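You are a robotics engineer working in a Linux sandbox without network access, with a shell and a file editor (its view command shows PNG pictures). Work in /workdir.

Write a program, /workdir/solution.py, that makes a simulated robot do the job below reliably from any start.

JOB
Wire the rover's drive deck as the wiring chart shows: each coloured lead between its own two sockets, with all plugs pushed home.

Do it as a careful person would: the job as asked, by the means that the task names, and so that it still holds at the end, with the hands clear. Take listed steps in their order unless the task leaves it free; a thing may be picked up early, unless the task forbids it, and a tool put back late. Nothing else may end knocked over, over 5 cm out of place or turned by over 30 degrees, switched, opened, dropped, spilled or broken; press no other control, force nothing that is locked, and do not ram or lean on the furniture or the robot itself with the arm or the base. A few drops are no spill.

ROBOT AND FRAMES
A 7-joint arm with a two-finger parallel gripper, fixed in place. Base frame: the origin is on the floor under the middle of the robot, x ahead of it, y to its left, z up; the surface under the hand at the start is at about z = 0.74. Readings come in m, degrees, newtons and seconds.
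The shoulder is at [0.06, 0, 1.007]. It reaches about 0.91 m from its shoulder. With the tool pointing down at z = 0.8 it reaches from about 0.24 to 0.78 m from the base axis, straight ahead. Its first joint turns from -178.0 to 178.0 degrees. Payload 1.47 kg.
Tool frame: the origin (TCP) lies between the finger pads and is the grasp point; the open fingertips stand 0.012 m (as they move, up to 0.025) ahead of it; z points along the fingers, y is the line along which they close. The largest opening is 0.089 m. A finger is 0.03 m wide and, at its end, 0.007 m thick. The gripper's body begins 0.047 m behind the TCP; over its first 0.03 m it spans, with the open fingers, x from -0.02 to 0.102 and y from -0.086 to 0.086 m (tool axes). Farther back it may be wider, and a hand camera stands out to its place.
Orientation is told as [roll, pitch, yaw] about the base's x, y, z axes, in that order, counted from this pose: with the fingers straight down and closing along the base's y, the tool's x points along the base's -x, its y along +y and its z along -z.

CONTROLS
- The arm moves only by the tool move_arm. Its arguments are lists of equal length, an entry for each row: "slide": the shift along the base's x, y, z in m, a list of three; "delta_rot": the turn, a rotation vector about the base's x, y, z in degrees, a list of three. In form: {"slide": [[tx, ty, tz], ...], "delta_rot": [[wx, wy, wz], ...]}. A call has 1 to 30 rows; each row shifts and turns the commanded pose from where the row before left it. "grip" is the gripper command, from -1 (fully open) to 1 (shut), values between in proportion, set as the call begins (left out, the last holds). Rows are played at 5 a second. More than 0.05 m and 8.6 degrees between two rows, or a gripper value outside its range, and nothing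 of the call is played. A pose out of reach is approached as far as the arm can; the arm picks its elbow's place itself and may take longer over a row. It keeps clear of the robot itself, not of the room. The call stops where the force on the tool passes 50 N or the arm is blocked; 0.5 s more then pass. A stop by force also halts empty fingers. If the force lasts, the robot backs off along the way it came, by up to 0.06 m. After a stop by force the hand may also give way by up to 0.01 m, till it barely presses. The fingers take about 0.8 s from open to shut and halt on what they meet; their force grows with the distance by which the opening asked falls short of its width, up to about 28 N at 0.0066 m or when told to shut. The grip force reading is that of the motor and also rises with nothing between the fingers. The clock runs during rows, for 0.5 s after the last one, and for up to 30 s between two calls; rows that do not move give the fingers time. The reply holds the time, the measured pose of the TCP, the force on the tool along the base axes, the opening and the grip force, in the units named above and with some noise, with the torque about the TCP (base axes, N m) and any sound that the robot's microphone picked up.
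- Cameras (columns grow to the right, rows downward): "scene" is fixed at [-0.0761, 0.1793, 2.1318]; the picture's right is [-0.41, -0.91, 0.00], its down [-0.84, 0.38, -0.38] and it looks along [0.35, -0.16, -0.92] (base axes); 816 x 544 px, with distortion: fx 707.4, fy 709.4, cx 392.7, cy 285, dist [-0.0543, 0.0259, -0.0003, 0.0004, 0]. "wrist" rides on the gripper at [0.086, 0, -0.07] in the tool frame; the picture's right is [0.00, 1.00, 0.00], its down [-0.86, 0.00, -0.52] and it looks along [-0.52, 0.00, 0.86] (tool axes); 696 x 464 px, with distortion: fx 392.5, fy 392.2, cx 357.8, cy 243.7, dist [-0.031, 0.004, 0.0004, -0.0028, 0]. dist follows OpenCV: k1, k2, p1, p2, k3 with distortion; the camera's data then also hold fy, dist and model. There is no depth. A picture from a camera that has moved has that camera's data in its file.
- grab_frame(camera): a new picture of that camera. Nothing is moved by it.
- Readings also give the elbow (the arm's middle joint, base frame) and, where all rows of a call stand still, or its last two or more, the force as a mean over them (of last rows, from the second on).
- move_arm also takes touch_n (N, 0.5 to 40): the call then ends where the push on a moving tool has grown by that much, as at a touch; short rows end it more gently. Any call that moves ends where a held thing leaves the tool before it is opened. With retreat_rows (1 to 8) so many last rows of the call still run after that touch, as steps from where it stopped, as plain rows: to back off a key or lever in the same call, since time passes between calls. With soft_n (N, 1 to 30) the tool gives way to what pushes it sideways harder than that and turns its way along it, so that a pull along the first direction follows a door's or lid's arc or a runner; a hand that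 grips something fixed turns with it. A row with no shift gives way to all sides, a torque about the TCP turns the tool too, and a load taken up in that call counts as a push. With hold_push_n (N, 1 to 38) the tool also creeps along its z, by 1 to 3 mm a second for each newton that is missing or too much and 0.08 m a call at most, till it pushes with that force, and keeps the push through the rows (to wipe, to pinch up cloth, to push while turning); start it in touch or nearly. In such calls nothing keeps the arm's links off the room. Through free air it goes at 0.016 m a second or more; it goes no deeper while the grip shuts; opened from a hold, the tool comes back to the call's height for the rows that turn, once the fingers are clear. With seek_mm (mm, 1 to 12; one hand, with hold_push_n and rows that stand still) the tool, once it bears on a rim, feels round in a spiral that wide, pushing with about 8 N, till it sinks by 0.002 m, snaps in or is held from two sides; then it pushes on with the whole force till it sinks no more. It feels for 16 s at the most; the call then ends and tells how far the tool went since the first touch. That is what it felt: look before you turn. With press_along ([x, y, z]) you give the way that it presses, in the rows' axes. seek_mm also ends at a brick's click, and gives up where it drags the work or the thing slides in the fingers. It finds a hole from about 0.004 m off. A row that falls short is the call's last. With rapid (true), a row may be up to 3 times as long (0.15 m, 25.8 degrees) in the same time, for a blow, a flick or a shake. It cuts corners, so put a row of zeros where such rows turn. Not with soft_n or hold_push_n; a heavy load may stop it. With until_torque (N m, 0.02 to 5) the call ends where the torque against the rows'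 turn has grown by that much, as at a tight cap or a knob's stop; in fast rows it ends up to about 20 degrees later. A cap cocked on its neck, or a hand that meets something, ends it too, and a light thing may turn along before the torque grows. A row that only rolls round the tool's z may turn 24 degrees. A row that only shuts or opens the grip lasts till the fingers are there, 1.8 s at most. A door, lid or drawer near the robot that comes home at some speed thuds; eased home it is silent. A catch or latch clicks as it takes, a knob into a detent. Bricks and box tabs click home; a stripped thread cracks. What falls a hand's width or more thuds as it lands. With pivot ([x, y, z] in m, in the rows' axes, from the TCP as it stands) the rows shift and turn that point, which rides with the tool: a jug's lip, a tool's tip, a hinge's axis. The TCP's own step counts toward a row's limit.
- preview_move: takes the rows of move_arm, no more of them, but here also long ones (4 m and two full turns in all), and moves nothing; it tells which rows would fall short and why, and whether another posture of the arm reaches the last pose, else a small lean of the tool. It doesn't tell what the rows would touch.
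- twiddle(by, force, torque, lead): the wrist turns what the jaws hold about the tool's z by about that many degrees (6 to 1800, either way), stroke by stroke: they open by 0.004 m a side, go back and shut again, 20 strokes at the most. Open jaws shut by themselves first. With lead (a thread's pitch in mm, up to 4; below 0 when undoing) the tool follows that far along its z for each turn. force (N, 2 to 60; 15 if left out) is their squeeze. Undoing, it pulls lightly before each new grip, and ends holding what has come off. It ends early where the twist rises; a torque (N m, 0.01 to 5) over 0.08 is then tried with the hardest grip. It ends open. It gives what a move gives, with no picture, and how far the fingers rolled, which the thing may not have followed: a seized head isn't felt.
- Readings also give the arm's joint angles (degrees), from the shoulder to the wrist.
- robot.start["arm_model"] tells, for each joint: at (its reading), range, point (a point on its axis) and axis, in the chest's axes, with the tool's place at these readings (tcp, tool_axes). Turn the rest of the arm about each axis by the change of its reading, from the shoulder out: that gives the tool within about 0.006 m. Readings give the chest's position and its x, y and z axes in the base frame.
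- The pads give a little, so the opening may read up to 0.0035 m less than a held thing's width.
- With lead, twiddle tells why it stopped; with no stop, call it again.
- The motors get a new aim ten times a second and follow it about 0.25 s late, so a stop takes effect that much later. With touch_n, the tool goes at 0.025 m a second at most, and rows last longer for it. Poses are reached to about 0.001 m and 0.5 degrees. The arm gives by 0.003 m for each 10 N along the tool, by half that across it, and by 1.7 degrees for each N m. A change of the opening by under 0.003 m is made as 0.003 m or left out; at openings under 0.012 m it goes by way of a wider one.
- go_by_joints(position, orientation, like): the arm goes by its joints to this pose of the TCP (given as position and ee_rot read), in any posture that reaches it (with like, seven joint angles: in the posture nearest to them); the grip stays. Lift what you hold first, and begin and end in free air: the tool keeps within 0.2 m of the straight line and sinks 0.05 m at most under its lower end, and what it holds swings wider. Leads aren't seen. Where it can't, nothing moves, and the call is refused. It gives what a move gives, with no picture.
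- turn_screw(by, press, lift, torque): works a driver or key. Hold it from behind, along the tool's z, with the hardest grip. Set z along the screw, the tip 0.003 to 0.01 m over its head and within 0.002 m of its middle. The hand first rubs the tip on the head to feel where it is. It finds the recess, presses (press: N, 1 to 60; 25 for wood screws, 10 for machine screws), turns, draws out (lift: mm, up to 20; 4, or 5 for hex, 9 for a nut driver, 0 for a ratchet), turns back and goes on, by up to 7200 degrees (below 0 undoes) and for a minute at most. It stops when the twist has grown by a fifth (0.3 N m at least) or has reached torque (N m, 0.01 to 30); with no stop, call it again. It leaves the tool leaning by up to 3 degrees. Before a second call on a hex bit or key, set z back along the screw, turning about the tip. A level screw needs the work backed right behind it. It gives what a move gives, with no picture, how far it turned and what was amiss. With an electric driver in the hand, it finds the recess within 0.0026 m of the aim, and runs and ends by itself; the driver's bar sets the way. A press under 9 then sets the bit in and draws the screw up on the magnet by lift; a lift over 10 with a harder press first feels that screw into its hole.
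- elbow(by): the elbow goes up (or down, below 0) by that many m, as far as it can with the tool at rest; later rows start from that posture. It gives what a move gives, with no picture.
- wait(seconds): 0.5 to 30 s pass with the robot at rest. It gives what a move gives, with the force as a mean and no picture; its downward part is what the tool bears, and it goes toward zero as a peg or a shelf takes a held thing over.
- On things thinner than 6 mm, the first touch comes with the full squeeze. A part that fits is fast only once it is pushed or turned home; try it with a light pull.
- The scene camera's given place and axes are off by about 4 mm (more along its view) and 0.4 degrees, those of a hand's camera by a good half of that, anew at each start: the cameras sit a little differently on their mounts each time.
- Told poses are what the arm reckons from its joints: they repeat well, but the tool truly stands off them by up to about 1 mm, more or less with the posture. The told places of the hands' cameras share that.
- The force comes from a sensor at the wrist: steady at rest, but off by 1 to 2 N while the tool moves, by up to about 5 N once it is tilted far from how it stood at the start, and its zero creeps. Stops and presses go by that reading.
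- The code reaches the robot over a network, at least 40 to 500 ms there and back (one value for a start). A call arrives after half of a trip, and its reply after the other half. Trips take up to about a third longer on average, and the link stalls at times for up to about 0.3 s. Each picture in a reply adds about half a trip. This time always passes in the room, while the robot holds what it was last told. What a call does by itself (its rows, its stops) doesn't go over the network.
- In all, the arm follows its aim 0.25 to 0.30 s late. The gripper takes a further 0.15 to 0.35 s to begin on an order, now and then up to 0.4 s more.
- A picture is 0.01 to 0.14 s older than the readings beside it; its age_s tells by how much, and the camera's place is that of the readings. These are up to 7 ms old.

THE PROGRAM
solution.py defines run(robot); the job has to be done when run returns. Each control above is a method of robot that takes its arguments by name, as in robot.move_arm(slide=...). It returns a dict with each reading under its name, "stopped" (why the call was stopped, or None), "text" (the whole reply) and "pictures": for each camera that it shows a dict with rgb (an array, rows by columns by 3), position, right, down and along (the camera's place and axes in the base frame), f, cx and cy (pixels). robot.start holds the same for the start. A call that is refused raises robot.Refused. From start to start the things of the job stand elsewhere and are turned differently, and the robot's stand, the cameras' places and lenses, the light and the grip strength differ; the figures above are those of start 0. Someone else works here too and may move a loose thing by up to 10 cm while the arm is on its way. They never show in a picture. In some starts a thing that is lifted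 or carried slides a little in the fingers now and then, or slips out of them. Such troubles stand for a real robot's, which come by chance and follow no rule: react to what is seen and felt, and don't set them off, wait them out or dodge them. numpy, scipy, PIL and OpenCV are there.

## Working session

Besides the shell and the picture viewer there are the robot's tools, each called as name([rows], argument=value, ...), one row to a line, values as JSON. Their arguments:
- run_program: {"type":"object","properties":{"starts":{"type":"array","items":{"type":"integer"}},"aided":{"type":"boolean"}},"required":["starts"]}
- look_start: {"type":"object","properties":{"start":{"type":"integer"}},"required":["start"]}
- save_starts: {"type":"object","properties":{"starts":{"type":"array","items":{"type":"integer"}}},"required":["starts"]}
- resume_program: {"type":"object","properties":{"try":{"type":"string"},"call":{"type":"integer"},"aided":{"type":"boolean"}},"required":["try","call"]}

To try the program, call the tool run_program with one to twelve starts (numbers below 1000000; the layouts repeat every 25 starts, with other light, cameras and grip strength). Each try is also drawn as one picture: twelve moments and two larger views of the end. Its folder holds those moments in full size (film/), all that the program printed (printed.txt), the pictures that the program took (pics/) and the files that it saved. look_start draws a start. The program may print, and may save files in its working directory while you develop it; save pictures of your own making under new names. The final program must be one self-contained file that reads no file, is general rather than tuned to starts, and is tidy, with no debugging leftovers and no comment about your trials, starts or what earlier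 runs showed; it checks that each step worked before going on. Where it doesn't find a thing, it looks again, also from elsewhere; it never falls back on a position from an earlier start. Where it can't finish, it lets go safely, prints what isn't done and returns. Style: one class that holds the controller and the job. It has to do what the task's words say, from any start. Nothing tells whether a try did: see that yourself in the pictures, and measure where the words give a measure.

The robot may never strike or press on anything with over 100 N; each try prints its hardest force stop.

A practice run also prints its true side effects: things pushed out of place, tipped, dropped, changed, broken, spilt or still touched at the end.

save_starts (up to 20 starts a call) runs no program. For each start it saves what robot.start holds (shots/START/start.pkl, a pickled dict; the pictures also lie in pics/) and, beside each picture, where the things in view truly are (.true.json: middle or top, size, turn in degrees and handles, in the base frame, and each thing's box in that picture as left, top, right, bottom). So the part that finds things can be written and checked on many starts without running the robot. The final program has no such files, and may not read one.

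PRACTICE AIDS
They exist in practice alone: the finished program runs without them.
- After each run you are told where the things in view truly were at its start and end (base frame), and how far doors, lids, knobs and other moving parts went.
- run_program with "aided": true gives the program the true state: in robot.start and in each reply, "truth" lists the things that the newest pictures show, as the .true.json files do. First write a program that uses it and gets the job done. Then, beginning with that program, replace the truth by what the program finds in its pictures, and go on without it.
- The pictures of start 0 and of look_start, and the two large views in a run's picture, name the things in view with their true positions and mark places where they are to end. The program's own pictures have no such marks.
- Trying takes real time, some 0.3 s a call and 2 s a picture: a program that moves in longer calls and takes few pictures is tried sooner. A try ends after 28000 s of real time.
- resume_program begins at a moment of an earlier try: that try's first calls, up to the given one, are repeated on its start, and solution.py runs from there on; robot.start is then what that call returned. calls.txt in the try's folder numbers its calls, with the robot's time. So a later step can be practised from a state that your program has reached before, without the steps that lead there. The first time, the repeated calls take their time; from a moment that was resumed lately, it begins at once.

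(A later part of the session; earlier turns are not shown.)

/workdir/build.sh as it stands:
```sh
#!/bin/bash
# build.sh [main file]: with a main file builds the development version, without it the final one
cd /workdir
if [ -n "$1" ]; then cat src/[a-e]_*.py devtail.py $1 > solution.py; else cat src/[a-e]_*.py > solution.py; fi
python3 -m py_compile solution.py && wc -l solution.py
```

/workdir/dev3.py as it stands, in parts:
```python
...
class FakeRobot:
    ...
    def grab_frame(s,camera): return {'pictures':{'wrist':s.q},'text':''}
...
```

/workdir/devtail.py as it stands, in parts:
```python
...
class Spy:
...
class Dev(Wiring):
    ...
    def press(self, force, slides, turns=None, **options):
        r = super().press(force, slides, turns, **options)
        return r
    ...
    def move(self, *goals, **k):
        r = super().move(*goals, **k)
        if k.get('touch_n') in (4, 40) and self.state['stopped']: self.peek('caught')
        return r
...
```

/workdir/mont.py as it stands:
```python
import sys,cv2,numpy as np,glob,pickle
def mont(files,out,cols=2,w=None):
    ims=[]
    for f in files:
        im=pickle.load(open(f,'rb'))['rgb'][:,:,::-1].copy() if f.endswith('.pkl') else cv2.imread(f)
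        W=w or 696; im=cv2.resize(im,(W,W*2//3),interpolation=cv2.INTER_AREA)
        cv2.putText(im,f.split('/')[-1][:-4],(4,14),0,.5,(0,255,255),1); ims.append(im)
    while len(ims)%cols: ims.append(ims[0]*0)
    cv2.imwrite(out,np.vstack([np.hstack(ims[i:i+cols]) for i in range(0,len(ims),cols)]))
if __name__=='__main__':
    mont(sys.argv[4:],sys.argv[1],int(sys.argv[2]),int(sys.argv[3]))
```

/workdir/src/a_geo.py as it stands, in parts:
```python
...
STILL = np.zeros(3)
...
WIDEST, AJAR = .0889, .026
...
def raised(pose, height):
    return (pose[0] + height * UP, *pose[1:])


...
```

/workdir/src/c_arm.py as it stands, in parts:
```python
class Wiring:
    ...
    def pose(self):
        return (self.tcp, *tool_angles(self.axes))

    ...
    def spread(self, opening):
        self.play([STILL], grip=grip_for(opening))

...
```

View /workdir/v/a.png

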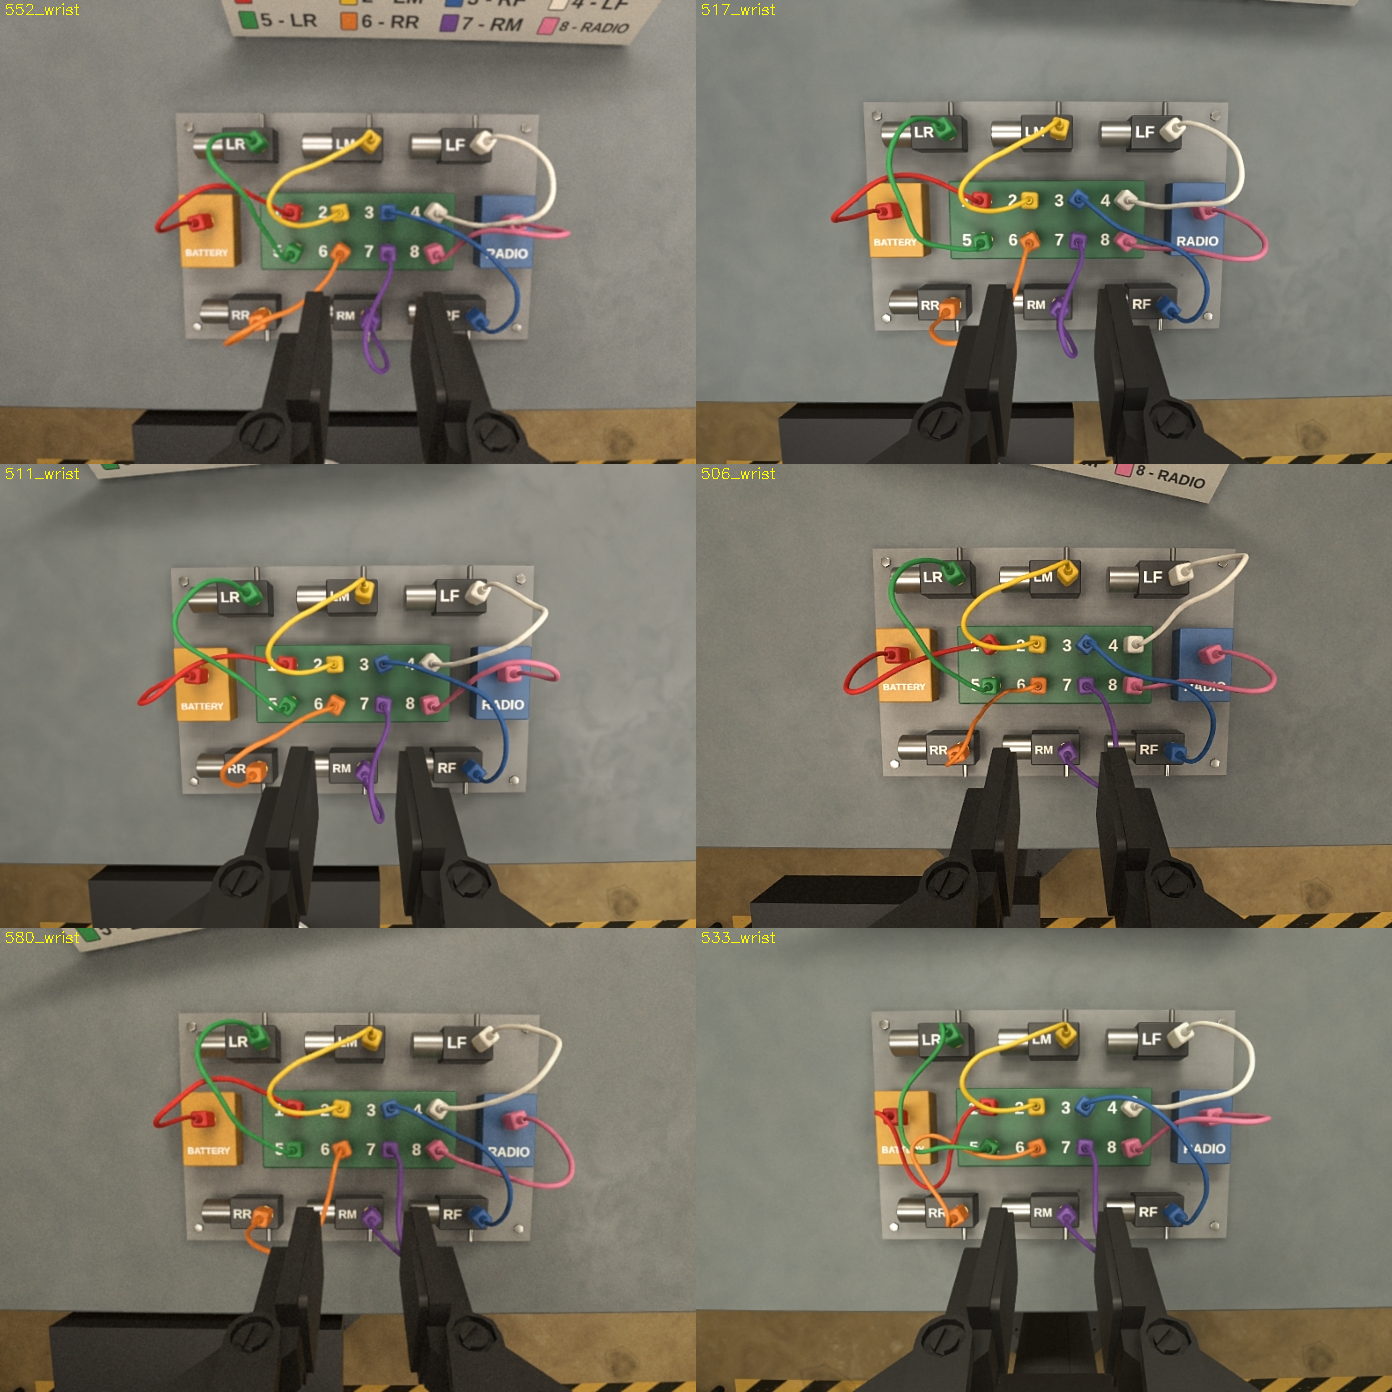

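View /workdir/v/b.png

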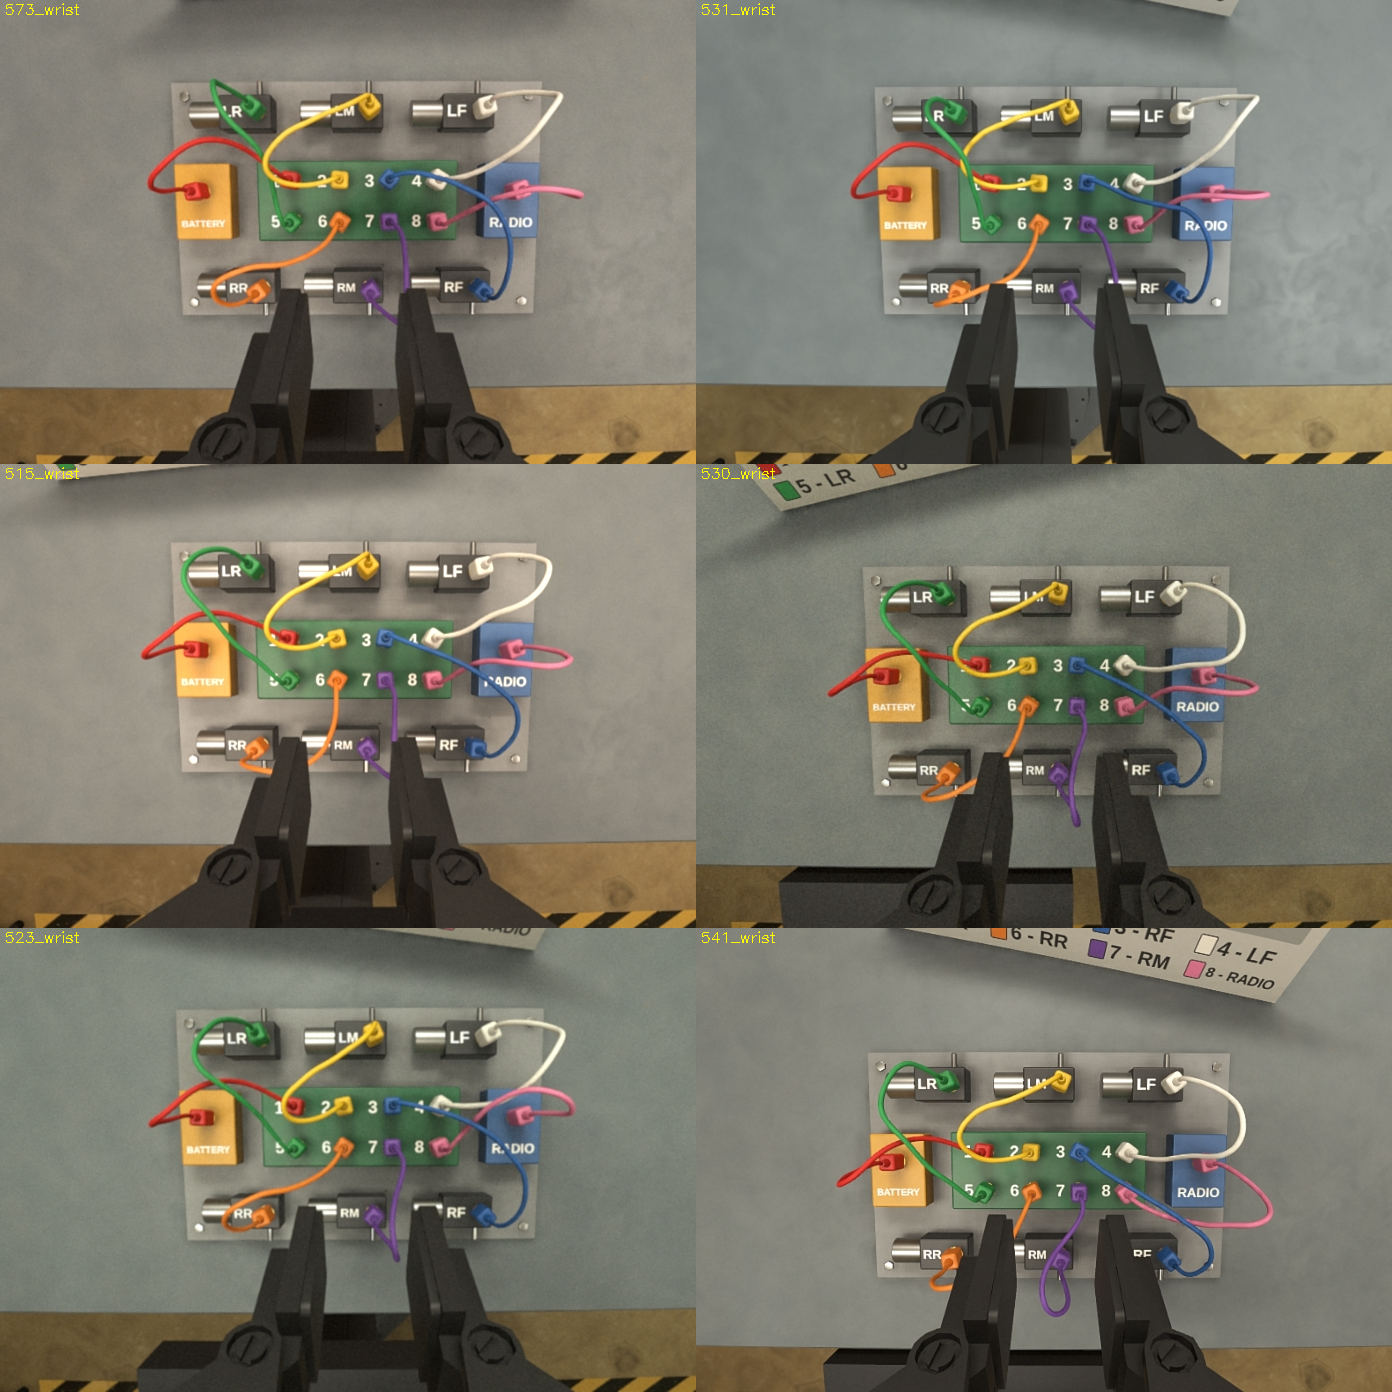

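```bash
cd /workdir && ls runs/032_start107; head -c 1500 runs/032_start107/calls.txt; echo; grep -n -i "force\b.*50\|passes\|stopped" runs/032_start107/calls.txt | head -20; cat t_z.py; cat odd.py
```

```text
calls.txt
film
film.png
pics
printed.txt
solution.py
1 3.8 s go_by_joints
2 4.1 s grab_frame
3 6.2 s move_arm
4 6.6 s grab_frame
5 9.7 s move_arm
6 10.0 s grab_frame
7 13.3 s move_arm
8 13.6 s grab_frame
9 17.8 s move_arm
10 18.1 s grab_frame
11 22.4 s move_arm
12 22.7 s grab_frame
13 26.0 s move_arm
14 26.3 s grab_frame
15 28.7 s move_arm
16 31.4 s go_by_joints
17 31.8 s grab_frame
18 35.6 s go_by_joints
19 36.0 s grab_frame
20 40.0 s go_by_joints
21 40.4 s grab_frame
22 41.1 s preview_move
23 41.5 s preview_move
24 41.8 s preview_move
25 46.1 s move_arm
26 46.4 s grab_frame
27 47.2 s preview_move
28 49.1 s move_arm
29 49.5 s grab_frame
30 50.4 s preview_move
31 52.0 s move_arm
32 54.2 s move_arm
33 55.9 s move_arm
34 57.2 s move_arm
35 57.6 s preview_move
36 64.5 s move_arm
37 67.4 s move_arm
38 67.7 s grab_frame
39 69.2 s move_arm
40 70.9 s move_arm
41 76.5 s move_arm
42 78.1 s move_arm
43 79.6 s move_arm
44 81.1 s move_arm
45 83.3 s move_arm
46 86.2 s go_by_joints
47 86.5 s grab_frame
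48 88.2 s preview_move
49 88.6 s preview_move
50 88.9 s preview_move
51 93.3 s move_arm
52 93.7 s grab_frame
53 94.5 s preview_move
54 96.4 s move_arm
55 96.7 s grab_frame
56 97.8 s preview_move
57 100.1 s move_arm
58 102.4 s move_arm
59 104.1 s move_arm
60 105.3 s move_arm
61 105.7 s preview_move
62 112.6 s move_arm
63 115.7 s move_arm
64 116.0 s grab_frame
65 117.5 s move_arm
66 119.2 s move_arm
67 126.1 s move_arm
68 128.4 s move_arm
69 130.7 s move_arm
70 132.6 s move_arm
71 134.9 s move_arm
72 137.2 s move_arm
73 138.6 s move_arm
74 140.3
import pickle,glob,sys,numpy as np
for d in sorted(glob.glob(f'runs/{sys.argv[1]}_start*')):
    q=pickle.load(open(sorted(glob.glob(d+'/q*.pkl'))[-2],'rb'))
    T=q['truth']
    if not T: continue
    print(d,q['deck'][2].round(4),' '.join(f"{x['name'][:3]}:{x['centre'][2]}/{x.get('tilt')}" for x in T if 'plug' in x['name']))
print(T[0],T[-1],[x['name'] for x in T])
import subprocess,sys,re
out=subprocess.run(['python3','sumup.py']+sys.argv[1:],capture_output=True,text=True).stdout.split('\n')
for h,l in zip(out[::2],out[1::2]):
    steps=l.split(' | '); odd=[]
    for i,s in enumerate(steps):
        c=int(s.split()[1][1:]); nxt=int(steps[i+1].split()[1][1:]) if i+1<len(steps) else c
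        if re.search(r'!!|STOP|touch|put_back|unplug|feel|stir|pop|thud|Error|short',s) or nxt-c>40: odd.append(s+f' [{nxt-c}]')
    print(h,len(steps),'steps:',' | '.join(odd))
```

View /workdir/runs/032_start111/film.png

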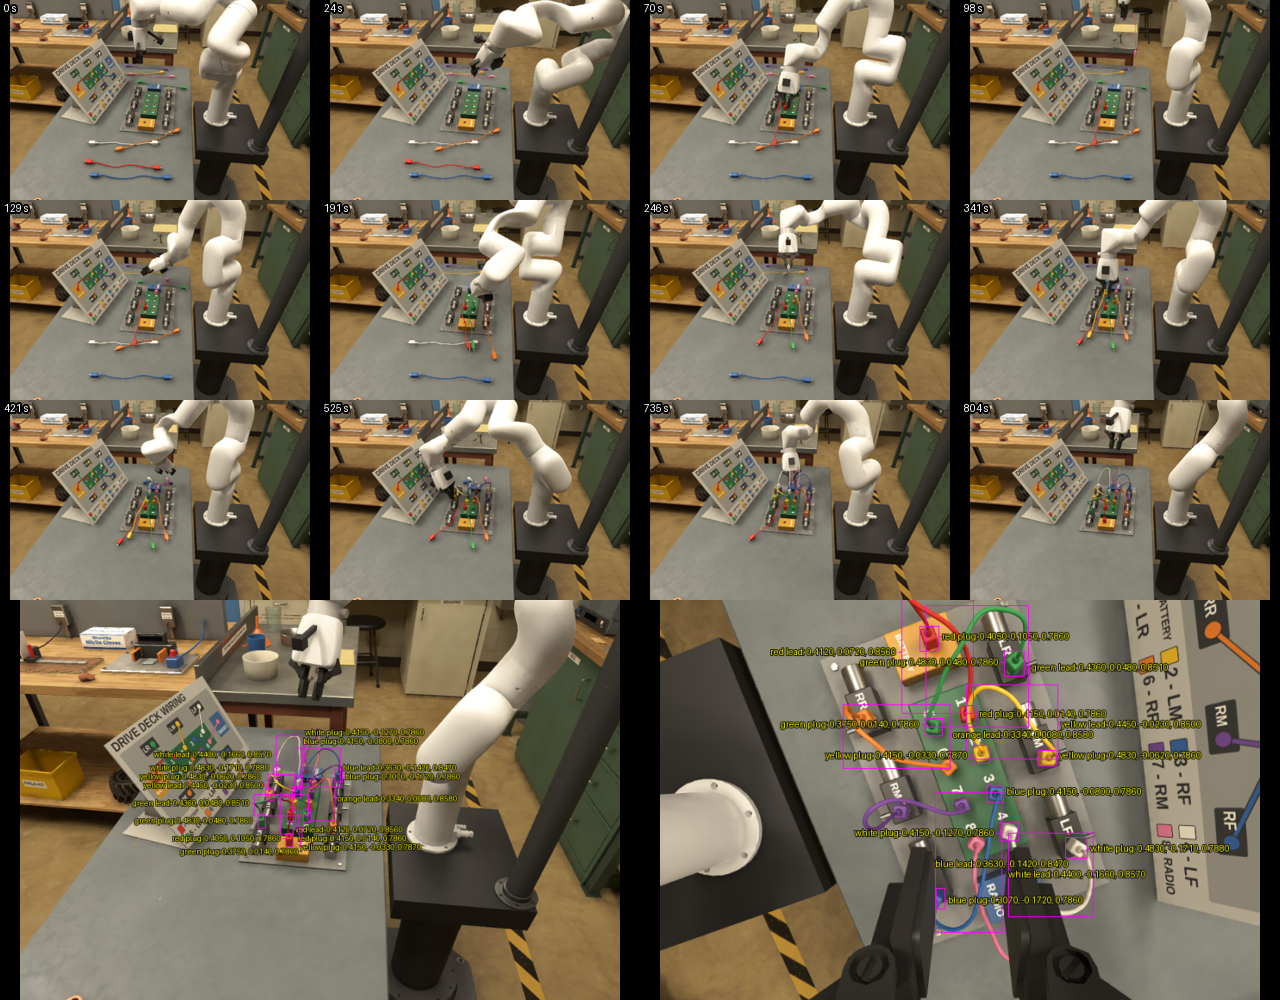

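```bash
cd /workdir && awk '$2>480 && $2<580' runs/032_start111/calls.txt | tr '\n' ';'; echo; cat devtail.py; cat m1.py; ls; ls runs | tail -30
```

```text
300 480.1 s move_arm;301 481.5 s move_arm;302 485.5 s go_by_joints;303 485.6 s grab_frame;304 486.2 s preview_move;305 488.6 s move_arm;306 488.7 s grab_frame;307 489.2 s preview_move;308 490.9 s move_arm;309 491.1 s grab_frame;310 491.8 s preview_move;311 491.9 s preview_move;312 493.4 s move_arm;313 495.2 s move_arm;314 497.0 s move_arm;315 499.7 s move_arm;316 501.1 s move_arm;317 501.2 s preview_move;318 503.8 s move_arm;319 503.9 s grab_frame;320 504.4 s preview_move;321 506.1 s move_arm;322 506.2 s grab_frame;323 506.7 s preview_move;324 508.0 s move_arm;325 510.0 s move_arm;326 511.2 s move_arm;327 512.3 s move_arm;328 512.4 s preview_move;329 517.2 s move_arm;330 517.3 s grab_frame;331 518.5 s move_arm;332 519.9 s move_arm;333 524.6 s move_arm;334 526.1 s move_arm;335 527.5 s move_arm;336 528.8 s move_arm;337 534.5 s move_arm;338 535.9 s move_arm;339 538.4 s go_by_joints;340 538.5 s grab_frame;341 539.5 s preview_move;342 541.7 s move_arm;343 541.8 s grab_frame;344 542.2 s preview_move;345 543.7 s move_arm;346 543.8 s grab_frame;347 544.4 s preview_move;348 545.6 s move_arm;349 547.7 s move_arm;350 549.1 s move_arm;351 550.1 s move_arm;352 550.4 s preview_move;353 553.4 s move_arm;354 553.5 s grab_frame;355 554.6 s move_arm;356 556.1 s move_arm;357 561.8 s move_arm;358 563.2 s move_arm;359 564.5 s move_arm;360 565.7 s move_arm;361 571.3 s move_arm;362 572.8 s move_arm;363 576.2 s go_by_joints;364 576.3 s grab_frame;365 576.6 s preview_move;366 579.6 s move_arm;367 579.8 s grab_frame;


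# ---- development wrapper ----
import pickle, time, os, traceback, functools
np.set_printoptions(precision=4, suppress=True, linewidth=220)
LOG = open('log.txt', 'w')
def log(*a): print(*a, file=LOG, flush=True)
def short(v):
    if isinstance(v, SimpleNamespace): return 'shot' if hasattr(v, 'rgb') else short(vars(v))
    if isinstance(v, dict): return '{' + ' '.join(f'{k}:{short(x)}' for k, x in v.items()) + '}'
    if isinstance(v, (list, tuple, np.ndarray)): return '[' + ' '.join(short(x) for x in list(v)[:8]) + ']'
    if isinstance(v, (float, np.floating)): return f'{v:.4f}' if abs(v) < 1.5 else f'{v:.1f}'
    return str(v)
class Spy:
    def __init__(s, robot): s.r = robot; s.start = robot.start; s.Refused = robot.Refused; s.n = 0; s.t = 0; s.pic = None; s.aided = 'truth' in robot.start
    def __getattr__(s, name):
        def call(**k):
            s.n += 1
            r = getattr(s.r, name)(**k)
            s.truth = r.get('truth')
            if name in ('grab_frame', 'preview_move') and 'heard' in r['text']: log('   between calls', [l for l in r['text'].split('\n') if 'heard' in l])
            if name == 'grab_frame': s.pic = r['pictures'][k['camera']]
            elif name == 'preview_move':
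                if 'short' in r['text']: log('     pv', r['text'][:150])
            else:
                s.t = r['t']
                R = Rotation.from_euler('xyz', r['ee_rot'], degrees=True).as_matrix() @ tool_axes(180, 0)
                extra = [l for l in r['text'].split('\n') if not l.startswith(('joints allow', 'stops so far')) and l.split(':')[0] not in ('t','position','ee_rot','force','moment','opening','grip_force','joint angles','elbow','chest position','chest axes','mean force','mean moment')]
                opts = ' '.join(f'{a[:4]}={short(b)}' for a, b in k.items() if a in ('grip', 'hold_push_n', 'soft_n', 'seek_mm', 'touch_n'))
                log(f"  {s.n} t{r['t']:.0f} {name[:2]}{len(k.get('slide', ''))} {opts}", short(r['position']), short(tool_angles(R).round(1) + 0.), 'F', r['force'], 'M', r['moment'], r['opening'], r['grip_force'], 'J', np.round(r['joint angles']).astype(int).tolist() if len(k.get('slide', 'x' * 20)) > 12 else '', ' '.join(extra)[:200])
            return r
        return call
class Dev(Wiring):
    shots = 0
    def look(self):
        shot = super().look(); self.shots += 1
        T = self.robot.truth or []
        q = dict(self.robot.pic); q.update(tcp=self.tcp, R=self.axes, truth=T, opening=self.state['opening'], mount=self.mount, white=self.white, deck=self.deck, skew=self.skew, chart=self.chart, seated=dict(self.seated), seats=dict(self.seats), laid=dict(self.laid), expected=dict(self.expected), held=vars(self.held).copy() if self.held else None, call=self.robot.n)
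        q['rgb'] = None; cv2.imwrite(f'q{self.shots:03d}.png', self.robot.pic['rgb'][..., ::-1]); pickle.dump(q, open(f'q{self.shots:03d}.pkl', 'wb'))
        extra = ''
        if self.held:
            P = [x for x in T if x['name'] == self.held.colour + ' plug' and np.linalg.norm(np.array(x['centre']) - self.tcp) < .07]
            mid = self.held.tip - (PINS[self.held.colour][0] - .001) * in_tool(self.held.angle); way = self.axes @ in_tool(self.held.angle)
            extra = f"believed {(mid * 1000).round(1)} a{self.held.angle:.0f} off-vertical {np.degrees(np.arccos(-way[2])):.0f}"
            for x in P[:1]: extra += f" | true {((np.array(x['centre']) - self.tcp) @ self.axes * 1000).round(1)} off-vertical {x['tilt']} at {x['centre']}"
        log('   pic', self.shots, extra)
        return shot
    def peek(self, what):
        if self.robot.aided: log('   peek', what); self.look()
    def press(self, force, slides, turns=None, **options):
        r = super().press(force, slides, turns, **options)
        return r
    def plug_in(self, name):
        self.snaps0 = self.heard['snap']; return super().plug_in(name)
    def move(self, *goals, **k):
        r = super().move(*goals, **k)
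        if k.get('touch_n') in (4, 40) and self.state['stopped']: self.peek('caught')
        return r
    def stir(self, *a):
        self.peek('before stir'); super().stir(*a)
    def feel_tip(self, level):
        super().feel_tip(level); self.peek('after feel')
    def relocate(self, shots, colour, plug):
        t = time.process_time(); fit, ok = super().relocate(shots, colour, plug); t = time.process_time() - t
        P = [x for x in self.robot.truth or [] if x['name'] == colour + ' plug' and np.linalg.norm(np.array(x['centre']) - fit[:3]) < .04]
        log('   refit', ok, short(fit), f'{t:.1f}s', *[f"err {((fit[:3] - .001 * plug_axes(fit)[:, 0] - x['centre']) * 1000).round(1)} yaw {wrap(2 * (fit[3] - x['yaw'] - 90)) / 2:.0f} true dip {90 - x['tilt']}" for x in P])
        return fit, ok
def traced(name):
    inner = getattr(Dev, name)
    def call(self, *a, **k):
        if name not in QUIET: log(f'{name}', short(a), f'call {self.robot.n}')
        try: r = inner(self, *a, **k)
        except RuntimeError as e: log(f'{name} !! {e}'); raise
        if r is not None: log(f' {name} ->', short(r[:4] if name in ('entries', 'lay_ways') else r))
        return r
    setattr(Dev, name, call)
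QUIET = ('lay_ways', 'find_plugs')
for name in QUIET + ('wire_end', 'take', 'bring_first', 'bring_second', 'plug_in', 'swivel', 'put_back', 'unplug', 'check_seats', 'feel_tip', 'rock_home', 'stir', 'disentangle', 'set_in', 'rake', 'push_fully', 'unwind_'):
    if hasattr(Dev, name): traced(name)
START = int(os.getcwd().split('start')[-1].split('_')[0]) if 'start' in os.getcwd() else -1
def run(robot):
    w = Dev(Spy(robot))
    try: w.run()
    except Exception: log(traceback.format_exc()); print('CRASH')
    log('deck', w.deck, w.skew, w.mount, w.chart, w.heard)
    print(len(w.seated), w.heard)
__pycache__
build.sh
cal.pkl
crop.py
dev.py
dev2.py
dev3.py
devtail.py
ed.py
geo.py
lefts.py
lib.py
lib2.py
m1.py
m2.py
m_hoist.py
m_push.py
mont.py
odd.py
old
pics
runs
shots
show.py
solution.py
src
start0
sumup.py
t_24.py
t_cal.py
t_chart0.py
t_col.py
t_corner.py
t_cross.py
t_dis.py
t_drift.py
t_edge.py
t_empty.py
t_fans.py
t_find.py
t_first.py
t_gap.py
t_hand.py
t_lay.py
t_loc.py
t_moved.py
t_plan.py
t_purp.py
t_see.py
t_slide.py
t_sw.py
t_under.py
t_warm.py
t_z.py
v
025_start73
026_start65
027_start65
028_start65
029_start57
030_start57
031_start76
031_start79
031_start81
031_start83
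031_start84
031_start87
031_start88
031_start92
031_start93
031_start95
031_start97
031_start98
032_start100
032_start101
032_start102
032_start103
032_start104
032_start105
032_start106
032_start107
032_start108
032_start109
032_start110
032_start111
```

```bash
cd /workdir && cat > m_deep.py <<'EOF'
def run(robot):
    w = Dev(Spy(robot))
    def truth(what):
        r = robot.grab_frame(camera='wrist')
        T = [x for x in r['truth'] if x['name'] == 'white plug']
        print(what, w.tcp.round(4), np.round(w.pose[1:], 1), w.force, w.state['opening'], [(x['centre'], x.get('tilt')) for x in T], w.heard, w.state['stopped'])
    truth('landed')
    w.press(28, [STILL] * 3, seek_mm=6, soft_n=1); truth('seek')
    w.press(2, [STILL] * 4, soft_n=1); truth('eased')
    w.press(30, [STILL] * 7, soft_n=1); truth('pushed 30')
    w.press(2, [STILL] * 4, soft_n=1); truth('eased')
    w.press(36, [STILL] * 9, soft_n=1); truth('pushed 36')
    w.press(2, [STILL] * 4, soft_n=1); truth('eased')
    w.spread(AJAR); truth('open')
    w.move(raised(w.pose, .035), step=.02); truth('up')
EOF
./build.sh m_deep.py
```

```text
1533 solution.py
```

resume_program(try="032_start111", call=332, aided=true)

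```text
start 111: the program ran to its end; ended at 538 s after 17 calls; force stops 0; side effects: none; picture: runs/033_start111/film.png
truly, at the start (base frame, m): red lead middle [0.46, 0.33, 0.744]; red plug middle [0.323, 0.327, 0.748], turned -89.0 degrees; red plug middle [0.597, 0.334, 0.748], turned -89.0 degrees; yellow lead middle [0.505, -0.389, 0.744]; yellow plug middle [0.37, -0.413, 0.748], turned -80.0 degrees; yellow plug middle [0.64, -0.366, 0.748], turned -80.0 degrees; blue lead middle [0.417, 0.376, 0.744]; blue plug middle [0.281, 0.364, 0.748], turned -85.0 degrees; blue plug middle [0.553, 0.388, 0.748], turned -85.0 degrees; white lead middle [0.482, 0.219, 0.744]; white plug middle [0.346, 0.203, 0.748], turned -84.0 degrees; white plug middle [0.618, 0.236, 0.748], turned -83.0 degrees; green lead middle [0.358, -0.26, 0.744]; green plug middle [0.223, -0.243, 0.748], turned -97.0 degrees; green plug middle [0.494, -0.276, 0.748], turned -97.0 degrees; orange lead middle [0.372, 0.19, 0.746]
truly, at the end (base frame, m): red lead middle [0.46, 0.097, 0.795]; red plug middle [0.415, 0.014, 0.786], turned -10.0 degrees; red plug middle [0.537, 0.198, 0.751], turned -40.0 degrees; yellow lead middle [0.444, -0.022, 0.85]; yellow plug middle [0.415, -0.033, 0.787], turned -4.0 degrees; yellow plug middle [0.483, -0.062, 0.786], turned -113.0 degrees; blue lead middle [0.406, -0.168, 0.81]; blue plug middle [0.46, -0.265, 0.755], turned 10.0 degrees; blue plug middle [0.415, -0.08, 0.786], turned -28.0 degrees; white lead middle [0.4, -0.212, 0.791]; white plug middle [0.444, -0.318, 0.749], turned 43.0 degrees; white plug middle [0.415, -0.127, 0.786], turned -36.0 degrees; green lead middle [0.377, 0.104, 0.803]; green plug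 middle [0.351, 0.225, 0.752], turned -162.0 degrees; green plug middle [0.375, 0.014, 0.786], turned 153.0 degrees; orange lead middle [0.341, 0.052, 0.802]
landed [ 0.4969 -0.0666  0.82  ] [-23.  -26.1] [-0.4  0.  -0.1] 0.0159 [([0.444, -0.318, 0.749], 84), ([0.415, -0.127, 0.786], 0)] {'snap': 0, 'pop': 0} None
seek [ 0.5008 -0.0694  0.8034] [-22.9 -29.9] [-0.9  0.4  0.6] 0.0159 [([0.444, -0.318, 0.749], 84), ([0.415, -0.127, 0.786], 0)] {'snap': 1, 'pop': 0} stopped in row 3: it sank and bears again, or is held from two sides; the commanded pose is now the measured one
eased [ 0.5008 -0.0694  0.8034] [-22.9 -30. ] [-1.4  0.5  2.6] 0.0159 [([0.444, -0.318, 0.749], 84), ([0.415, -0.127, 0.786], 0)] {'snap': 1, 'pop': 0} None
pushed 30 [ 0.5014 -0.0699  0.803 ] [-23.  -31.3] [-0.7 -0.1 28.9] 0.0159 [([0.444, -0.318, 0.749], 84), ([0.415, -0.127, 0.786], 0)] {'snap': 1, 'pop': 0} None
eased [ 0.501  -0.0696  0.8032] [-23.  -30.7] [ 0.  -0.7  4.2] 0.0159 [([0.444, -0.318, 0.749], 84), ([0.415, -0.127, 0.786], 0)] {'snap': 1, 'pop': 0} None
pushed 36 [ 0.5015 -0.07    0.8014] [-23.  -33.7] [ 0.   0.5 34. ] 0.0159 [([0.444, -0.318, 0.749], 84), ([0.415, -0.127, 0.786], 0)] {'snap': 1, 'pop': 0} None
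eased [ 0.5008 -0.0698  0.8021] [-23.1 -32.4] [-0.7 -0.6  6.4] 0.0159 [([0.444, -0.318, 0.749], 84), ([0.415, -0.127, 0.786], 0)] {'snap': 1, 'pop': 0} None
open [ 0.5009 -0.0698  0.8021] [-23.1 -32.4] [-0.9 -0.1  0.3] 0.026 [([0.444, -0.318, 0.749], 84), ([0.415, -0.127, 0.786], 0)] {'snap': 1, 'pop': 0} None
up [ 0.4996 -0.0689  0.8333] [-23.1 -32.2] [-0.6  0.3  0. ] 0.026 [([0.444, -0.318, 0.749], 84), ([0.415, -0.127, 0.786], 0)] {'snap': 1, 'pop': 0} None
```

```bash
cd /workdir && tail -16 solution.py && cmp old/final_a.py runs/032_start111/solution.py && echo "saved final = tested final"
```

```text
START = int(os.getcwd().split('start')[-1].split('_')[0]) if 'start' in os.getcwd() else -1
def run(robot):
    w = Dev(Spy(robot))
    def truth(what):
        r = robot.grab_frame(camera='wrist')
        T = [x for x in r['truth'] if x['name'] == 'white plug']
        print(what, w.tcp.round(4), np.round(w.pose[1:], 1), w.force, w.state['opening'], [(x['centre'], x.get('tilt')) for x in T], w.heard, w.state['stopped'])
    truth('landed')
    w.press(28, [STILL] * 3, seek_mm=6, soft_n=1); truth('seek')
    w.press(2, [STILL] * 4, soft_n=1); truth('eased')
    w.press(30, [STILL] * 7, soft_n=1); truth('pushed 30')
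    w.press(2, [STILL] * 4, soft_n=1); truth('eased')
    w.press(36, [STILL] * 9, soft_n=1); truth('pushed 36')
    w.press(2, [STILL] * 4, soft_n=1); truth('eased')
    w.spread(AJAR); truth('open')
    w.move(raised(w.pose, .035), step=.02); truth('up')
saved final = tested final
```

resume_program(try="032_start111", call=356, aided=true)

```text
start 111: the program ran to its end; ended at 576 s after 17 calls; force stops 0; side effects: none; picture: runs/034_start111/film.png
truly, at the start (base frame, m): red lead middle [0.46, 0.33, 0.744]; red plug middle [0.323, 0.327, 0.748], turned -89.0 degrees; red plug middle [0.597, 0.334, 0.748], turned -89.0 degrees; yellow lead middle [0.505, -0.389, 0.744]; yellow plug middle [0.37, -0.413, 0.748], turned -80.0 degrees; yellow plug middle [0.64, -0.366, 0.748], turned -80.0 degrees; blue lead middle [0.417, 0.376, 0.744]; blue plug middle [0.281, 0.364, 0.748], turned -85.0 degrees; blue plug middle [0.553, 0.388, 0.748], turned -85.0 degrees; white lead middle [0.482, 0.219, 0.744]; white plug middle [0.346, 0.203, 0.748], turned -84.0 degrees; white plug middle [0.618, 0.236, 0.748], turned -83.0 degrees; green lead middle [0.358, -0.26, 0.744]; green plug middle [0.223, -0.243, 0.748], turned -97.0 degrees; green plug middle [0.494, -0.276, 0.748], turned -97.0 degrees; orange lead middle [0.372, 0.19, 0.746]
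truly, at the end (base frame, m): red lead middle [0.46, 0.097, 0.795]; red plug middle [0.415, 0.014, 0.786], turned -10.0 degrees; red plug middle [0.537, 0.198, 0.751], turned -40.0 degrees; yellow lead middle [0.445, -0.023, 0.85]; yellow plug middle [0.415, -0.033, 0.787], turned -4.0 degrees; yellow plug middle [0.483, -0.062, 0.786], turned -113.0 degrees; blue lead middle [0.406, -0.168, 0.81]; blue plug middle [0.46, -0.265, 0.755], turned 10.0 degrees; blue plug middle [0.415, -0.08, 0.786], turned -28.0 degrees; white lead middle [0.4, -0.212, 0.791]; white plug middle [0.444, -0.318, 0.749], turned 43.0 degrees; white plug middle [0.415, -0.127, 0.786], turned -36.0 degrees; green lead middle [0.377, 0.104, 0.803]; green plug middle [0.351, 0.225, 0.752], turned -162.0 degrees; green plug middle [0.375, 0.014, 0.786], turned 153.0 degrees; orange lead middle [0.334, 0.009, 0.858]
landed [0.3046 0.0644 0.8197] [101.3 -25.9] [-1.1 -0.5  0.4] 0.0159 [([0.444, -0.318, 0.749], 84), ([0.415, -0.127, 0.786], 0)] {'snap': 0, 'pop': 0} None
seek [0.3037 0.0666 0.8025] [100.5 -33.4] [-1.2 -0.6  2.4] 0.0159 [([0.444, -0.318, 0.749], 84), ([0.415, -0.127, 0.786], 0)] {'snap': 1, 'pop': 0} stopped in row 3: it sank and bears again, or is held from two sides; the commanded pose is now the measured one
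eased [0.3037 0.0666 0.8025] [100.4 -33.4] [-0.8 -0.8  0.7] 0.0159 [([0.444, -0.318, 0.749], 84), ([0.415, -0.127, 0.786], 0)] {'snap': 1, 'pop': 0} None
pushed 30 [0.3035 0.0671 0.8022] [100.2 -34.3] [-3.5 -0.2 29.6] 0.0159 [([0.444, -0.318, 0.749], 84), ([0.415, -0.127, 0.786], 0)] {'snap': 1, 'pop': 0} None
eased [0.3033 0.0669 0.8023] [100.8 -34.1] [-2.2  1.8  7.1] 0.0159 [([0.444, -0.318, 0.749], 84), ([0.415, -0.127, 0.786], 0)] {'snap': 1, 'pop': 0} None
pushed 36 [0.3034 0.0672 0.8021] [100.7 -34.5] [-1.3 -0.8 35.4] 0.0159 [([0.444, -0.318, 0.749], 84), ([0.415, -0.127, 0.786], 0)] {'snap': 1, 'pop': 0} None
eased [0.3033 0.0671 0.8022] [101.2 -34.3] [-3.3  0.9  9.4] 0.0159 [([0.444, -0.318, 0.749], 84), ([0.415, -0.127, 0.786], 0)] {'snap': 1, 'pop': 0} None
open [0.3033 0.0671 0.8022] [101.1 -34.3] [-0.8 -0.7  0.8] 0.026 [([0.444, -0.318, 0.749], 84), ([0.415, -0.127, 0.786], 0)] {'snap': 1, 'pop': 0} None
up [0.302  0.0649 0.8336] [101.1 -34.2] [-0.8 -0.9  0.9] 0.026 [([0.444, -0.318, 0.749], 84), ([0.415, -0.127, 0.786], 0)] {'snap': 1, 'pop': 0} None
```

```bash
cd /workdir && awk '$1>362' runs/032_start111/calls.txt | sed 's/ s / /; s/move_arm/m/; s/preview_move/p/; s/grab_frame/PIC/; s/go_by_joints/J/' | tr '\n' ';'; echo; ls runs/032_start111/pics/*wrist.png | tail -26 | tr '\n' ' '; python3 mont.py v/a.png 5 300 $(ls runs/032_start111/pics/*wrist.png | tail -27 | head -25)
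```

```text
363 576.2 J;364 576.3 PIC;365 576.6 p;366 579.6 m;367 579.8 PIC;368 580.2 p;369 581.9 m;370 581.9 PIC;371 582.6 p;372 583.8 m;373 585.9 m;374 587.3 m;375 588.3 m;376 588.5 p;377 593.6 m;378 593.7 PIC;379 594.8 m;380 596.2 m;381 604.1 m;382 605.6 m;383 606.9 m;384 608.1 m;385 613.8 m;386 615.2 m;387 619.0 J;388 619.1 PIC;389 619.3 p;390 621.6 m;391 621.7 PIC;392 622.1 p;393 623.6 m;394 623.7 PIC;395 624.3 p;396 625.5 m;397 627.5 m;398 628.7 m;399 629.8 m;400 629.9 p;401 634.5 m;402 634.6 PIC;403 635.7 m;404 637.2 m;405 644.6 m;406 646.0 m;407 647.2 m;408 648.5 m;409 654.2 m;410 655.6 m;411 657.9 J;412 658.0 PIC;413 658.4 p;414 661.2 m;415 661.3 PIC;416 662.5 p;417 664.2 m;418 664.3 PIC;419 666.9 p;420 668.1 m;421 670.2 m;422 671.8 m;423 672.8 m;424 673.0 p;425 676.5 m;426 676.7 PIC;427 677.8 m;428 679.2 m;429 696.7 m;430 698.5 m;431 700.1 m;432 701.3 m;433 702.5 m;434 708.1 m;435 709.5 m;436 712.1 J;437 712.2 PIC;438 712.9 p;439 715.7 m;440 715.8 PIC;441 716.2 p;442 718.0 m;443 718.1 PIC;444 718.7 p;445 720.0 m;446 722.0 m;447 723.5 m;448 724.5 m;449 724.6 p;450 728.0 m;451 728.0 PIC;452 729.2 m;453 730.6 m;454 735.3 m;455 736.7 m;456 738.0 m;457 739.2 m;458 744.9 m;459 746.3 m;460 749.4 J;461 749.5 PIC;462 749.8 p;463 752.5 m;464 752.6 PIC;465 753.0 p;466 754.6 m;467 754.7 PIC;468 755.5 p;469 756.7 m;470 758.7 m;471 760.1 m;472 761.2 m;473 761.3 p;474 765.0 m;475 765.2 PIC;476 766.4 m;477 767.8 m;478 775.8 m;479 777.2 m;480 778.4 m;481 779.5 m;482 780.7 m;483 782.7 m;484 784.1 m;485 785.8 m;486 787.0 m;487 792.6 m;488 794.1 m;489 797.8 J;490 797.9 PIC;491 800.8 J;492 800.9 PIC;493 803.7 J;494 803.8 PIC;
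runs/032_start111/pics/385_wrist.png runs/032_start111/pics/388_wrist.png runs/032_start111/pics/397_wrist.png runs/032_start111/pics/407_wrist.png runs/032_start111/pics/410_wrist.png runs/032_start111/pics/413_wrist.png runs/032_start111/pics/422_wrist.png runs/032_start111/pics/433_wrist.png runs/032_start111/pics/436_wrist.png runs/032_start111/pics/439_wrist.png runs/032_start111/pics/447_wrist.png runs/032_start111/pics/458_wrist.png runs/032_start111/pics/461_wrist.png runs/032_start111/pics/464_wrist.png runs/032_start111/pics/472_wrist.png runs/032_start111/pics/484_wrist.png runs/032_start111/pics/487_wrist.png runs/032_start111/pics/490_wrist.png runs/032_start111/pics/498_wrist.png runs/032_start111/pics/509_wrist.png runs/032_start111/pics/512_wrist.png runs/032_start111/pics/515_wrist.png runs/032_start111/pics/523_wrist.png runs/032_start111/pics/539_wrist.png runs/032_start111/pics/541_wrist.png runs/032_start111/pics/543_wrist.png 
```

View /workdir/v/a.png

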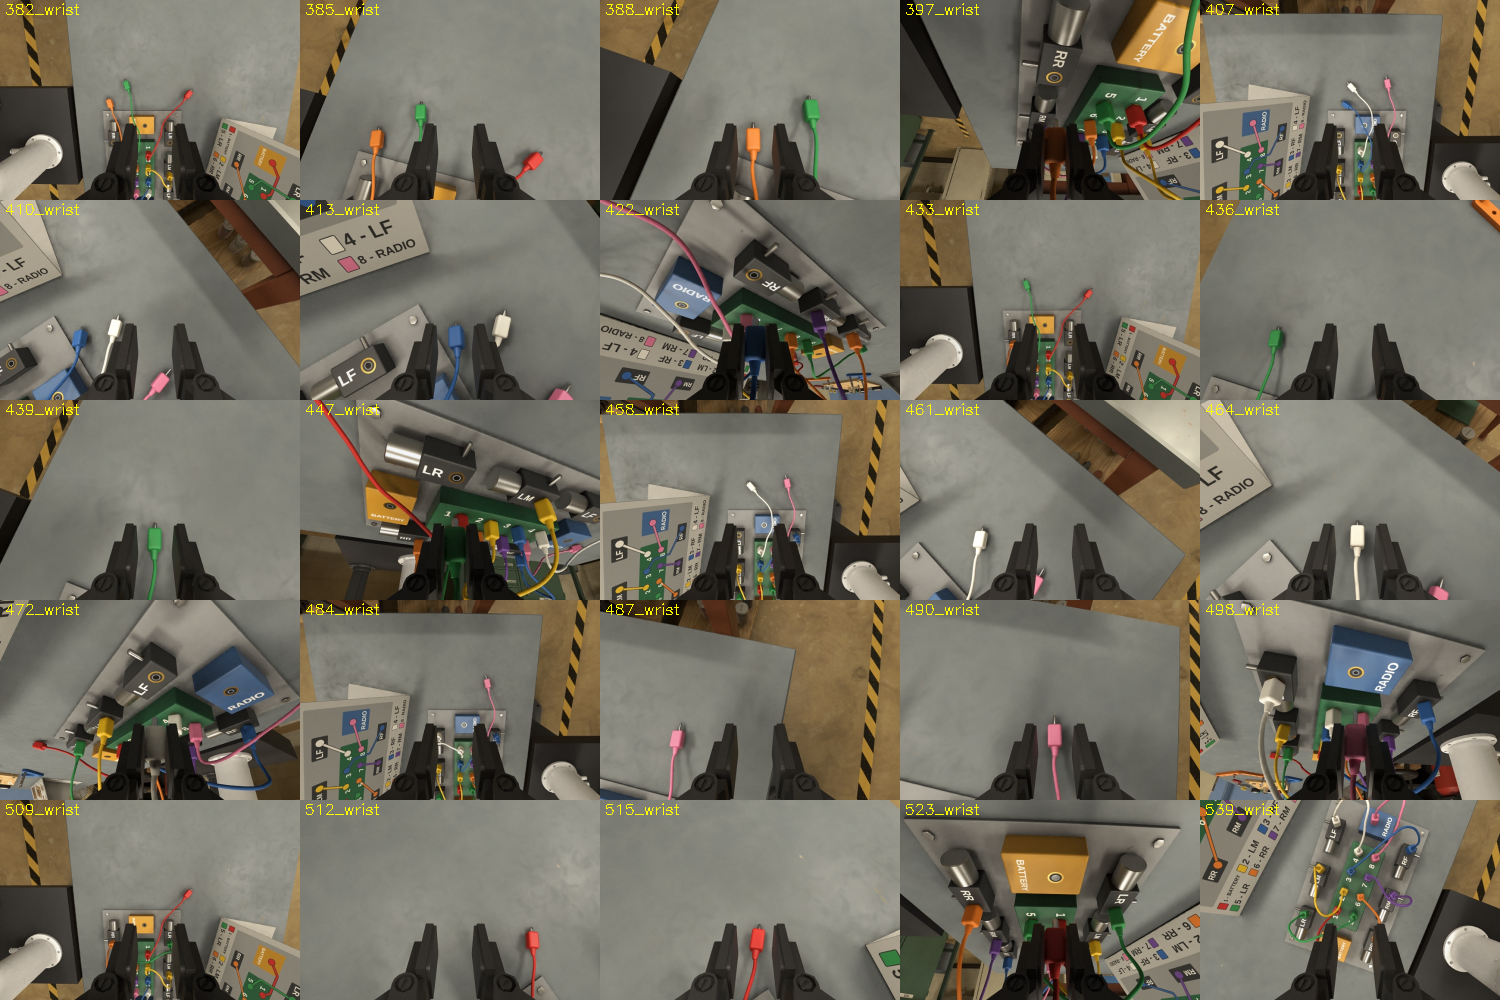

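```bash
cd /workdir && python3 - <<'EOF'
s=open('m_deep.py').read()
s=s.replace("""truth('seek')
""","""truth('seek')
    w.press(24, [STILL] * 6); truth('24')
""")
open('m_deep.py','w').write(s)
EOF
./build.sh m_deep.py
```

```text
1534 solution.py
```

resume_program(try="032_start111", call=428, aided=true)

```text
start 111: the program ran to its end; ended at 702 s after 19 calls; force stops 0; side effects: none; picture: runs/035_start111/film.png
truly, at the start (base frame, m): red lead middle [0.46, 0.33, 0.744]; red plug middle [0.323, 0.327, 0.748], turned -89.0 degrees; red plug middle [0.597, 0.334, 0.748], turned -89.0 degrees; yellow lead middle [0.505, -0.389, 0.744]; yellow plug middle [0.37, -0.413, 0.748], turned -80.0 degrees; yellow plug middle [0.64, -0.366, 0.748], turned -80.0 degrees; blue lead middle [0.417, 0.376, 0.744]; blue plug middle [0.281, 0.364, 0.748], turned -85.0 degrees; blue plug middle [0.553, 0.388, 0.748], turned -85.0 degrees; white lead middle [0.482, 0.219, 0.744]; white plug middle [0.346, 0.203, 0.748], turned -84.0 degrees; white plug middle [0.618, 0.236, 0.748], turned -83.0 degrees; green lead middle [0.358, -0.26, 0.744]; green plug middle [0.223, -0.243, 0.748], turned -97.0 degrees; green plug middle [0.494, -0.276, 0.748], turned -97.0 degrees; orange lead middle [0.372, 0.19, 0.746]
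truly, at the end (base frame, m): red lead middle [0.46, 0.097, 0.795]; red plug middle [0.415, 0.014, 0.786], turned -10.0 degrees; red plug middle [0.537, 0.198, 0.751], turned -40.0 degrees; yellow lead middle [0.445, -0.023, 0.85]; yellow plug middle [0.415, -0.033, 0.787], turned -4.0 degrees; yellow plug middle [0.483, -0.062, 0.786], turned -113.0 degrees; blue lead middle [0.366, -0.146, 0.844]; blue plug middle [0.307, -0.172, 0.786], turned -139.0 degrees; blue plug middle [0.415, -0.08, 0.786], turned -28.0 degrees; white lead middle [0.44, -0.168, 0.856]; white plug middle [0.483, -0.172, 0.786], turned 40.0 degrees; white plug middle [0.415, -0.127, 0.786], turned -35.0 degrees; green lead middle [0.431, 0.045, 0.855]; green plug middle [0.483, 0.048, 0.786], turned 112.0 degrees; green plug middle [0.375, 0.014, 0.786], turned 153.0 degrees; orange lead middle [0.334, 0.008, 0.858]
landed [ 0.4927 -0.1823  0.8186] [-52.1 -26.1] [-0.9  0.1  0. ] 0.0159 [([0.482, -0.168, 0.798], 7), ([0.415, -0.127, 0.786], 0)] {'snap': 0, 'pop': 0} None
seek [ 0.4922 -0.1857  0.8107] [-49.9 -27. ] [ 0.4 -0.2 -0.3] 0.0159 [([0.481, -0.171, 0.79], 6), ([0.415, -0.127, 0.786], 0)] {'snap': 0, 'pop': 0} stopped in row 3: it sank and bears again, or is held from two sides; the commanded pose is now the measured one
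24 [ 0.4928 -0.1866  0.8082] [-49.9 -27.8] [-2.6  2.7 18.1] 0.0159 [([0.481, -0.171, 0.788], 5), ([0.415, -0.127, 0.786], 0)] {'snap': 0, 'pop': 0} None
eased [ 0.4925 -0.1859  0.8082] [-49.9 -26.7] [0.  0.2 2.7] 0.0159 [([0.481, -0.171, 0.788], 6), ([0.415, -0.127, 0.786], 0)] {'snap': 0, 'pop': 0} None
pushed 30 [ 0.494  -0.188   0.8058] [-50.3 -28.6] [ 0.7 -0.5 29.1] 0.0159 [([0.482, -0.172, 0.787], 2), ([0.415, -0.127, 0.786], 0)] {'snap': 0, 'pop': 0} None
eased [ 0.4936 -0.187   0.8068] [-50.1 -26.9] [-0.7  0.1  6.5] 0.0159 [([0.482, -0.172, 0.787], 2), ([0.415, -0.127, 0.786], 0)] {'snap': 0, 'pop': 0} None
pushed 36 [ 0.4952 -0.1878  0.8053] [-50.5 -28.7] [-1.   0.8 36.2] 0.0164 [([0.483, -0.172, 0.786], 1), ([0.415, -0.127, 0.786], 0)] {'snap': 0, 'pop': 0} None
eased [ 0.4945 -0.1872  0.8058] [-50.2 -27.4] [-2.  -0.7  7.9] 0.0159 [([0.483, -0.172, 0.786], 1), ([0.415, -0.127, 0.786], 0)] {'snap': 0, 'pop': 0} None
open [ 0.4944 -0.1873  0.8058] [-50.1 -27.5] [-0.9  0.2  0.1] 0.026 [([0.483, -0.172, 0.786], 1), ([0.415, -0.127, 0.786], 0)] {'snap': 0, 'pop': 0} None
up [ 0.4948 -0.1861  0.8383] [-50.2 -27.6] [-0.7  0.1  0.5] 0.026 [([0.483, -0.172, 0.786], 1), ([0.415, -0.127, 0.786], 0)] {'snap': 0, 'pop': 0} None
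```

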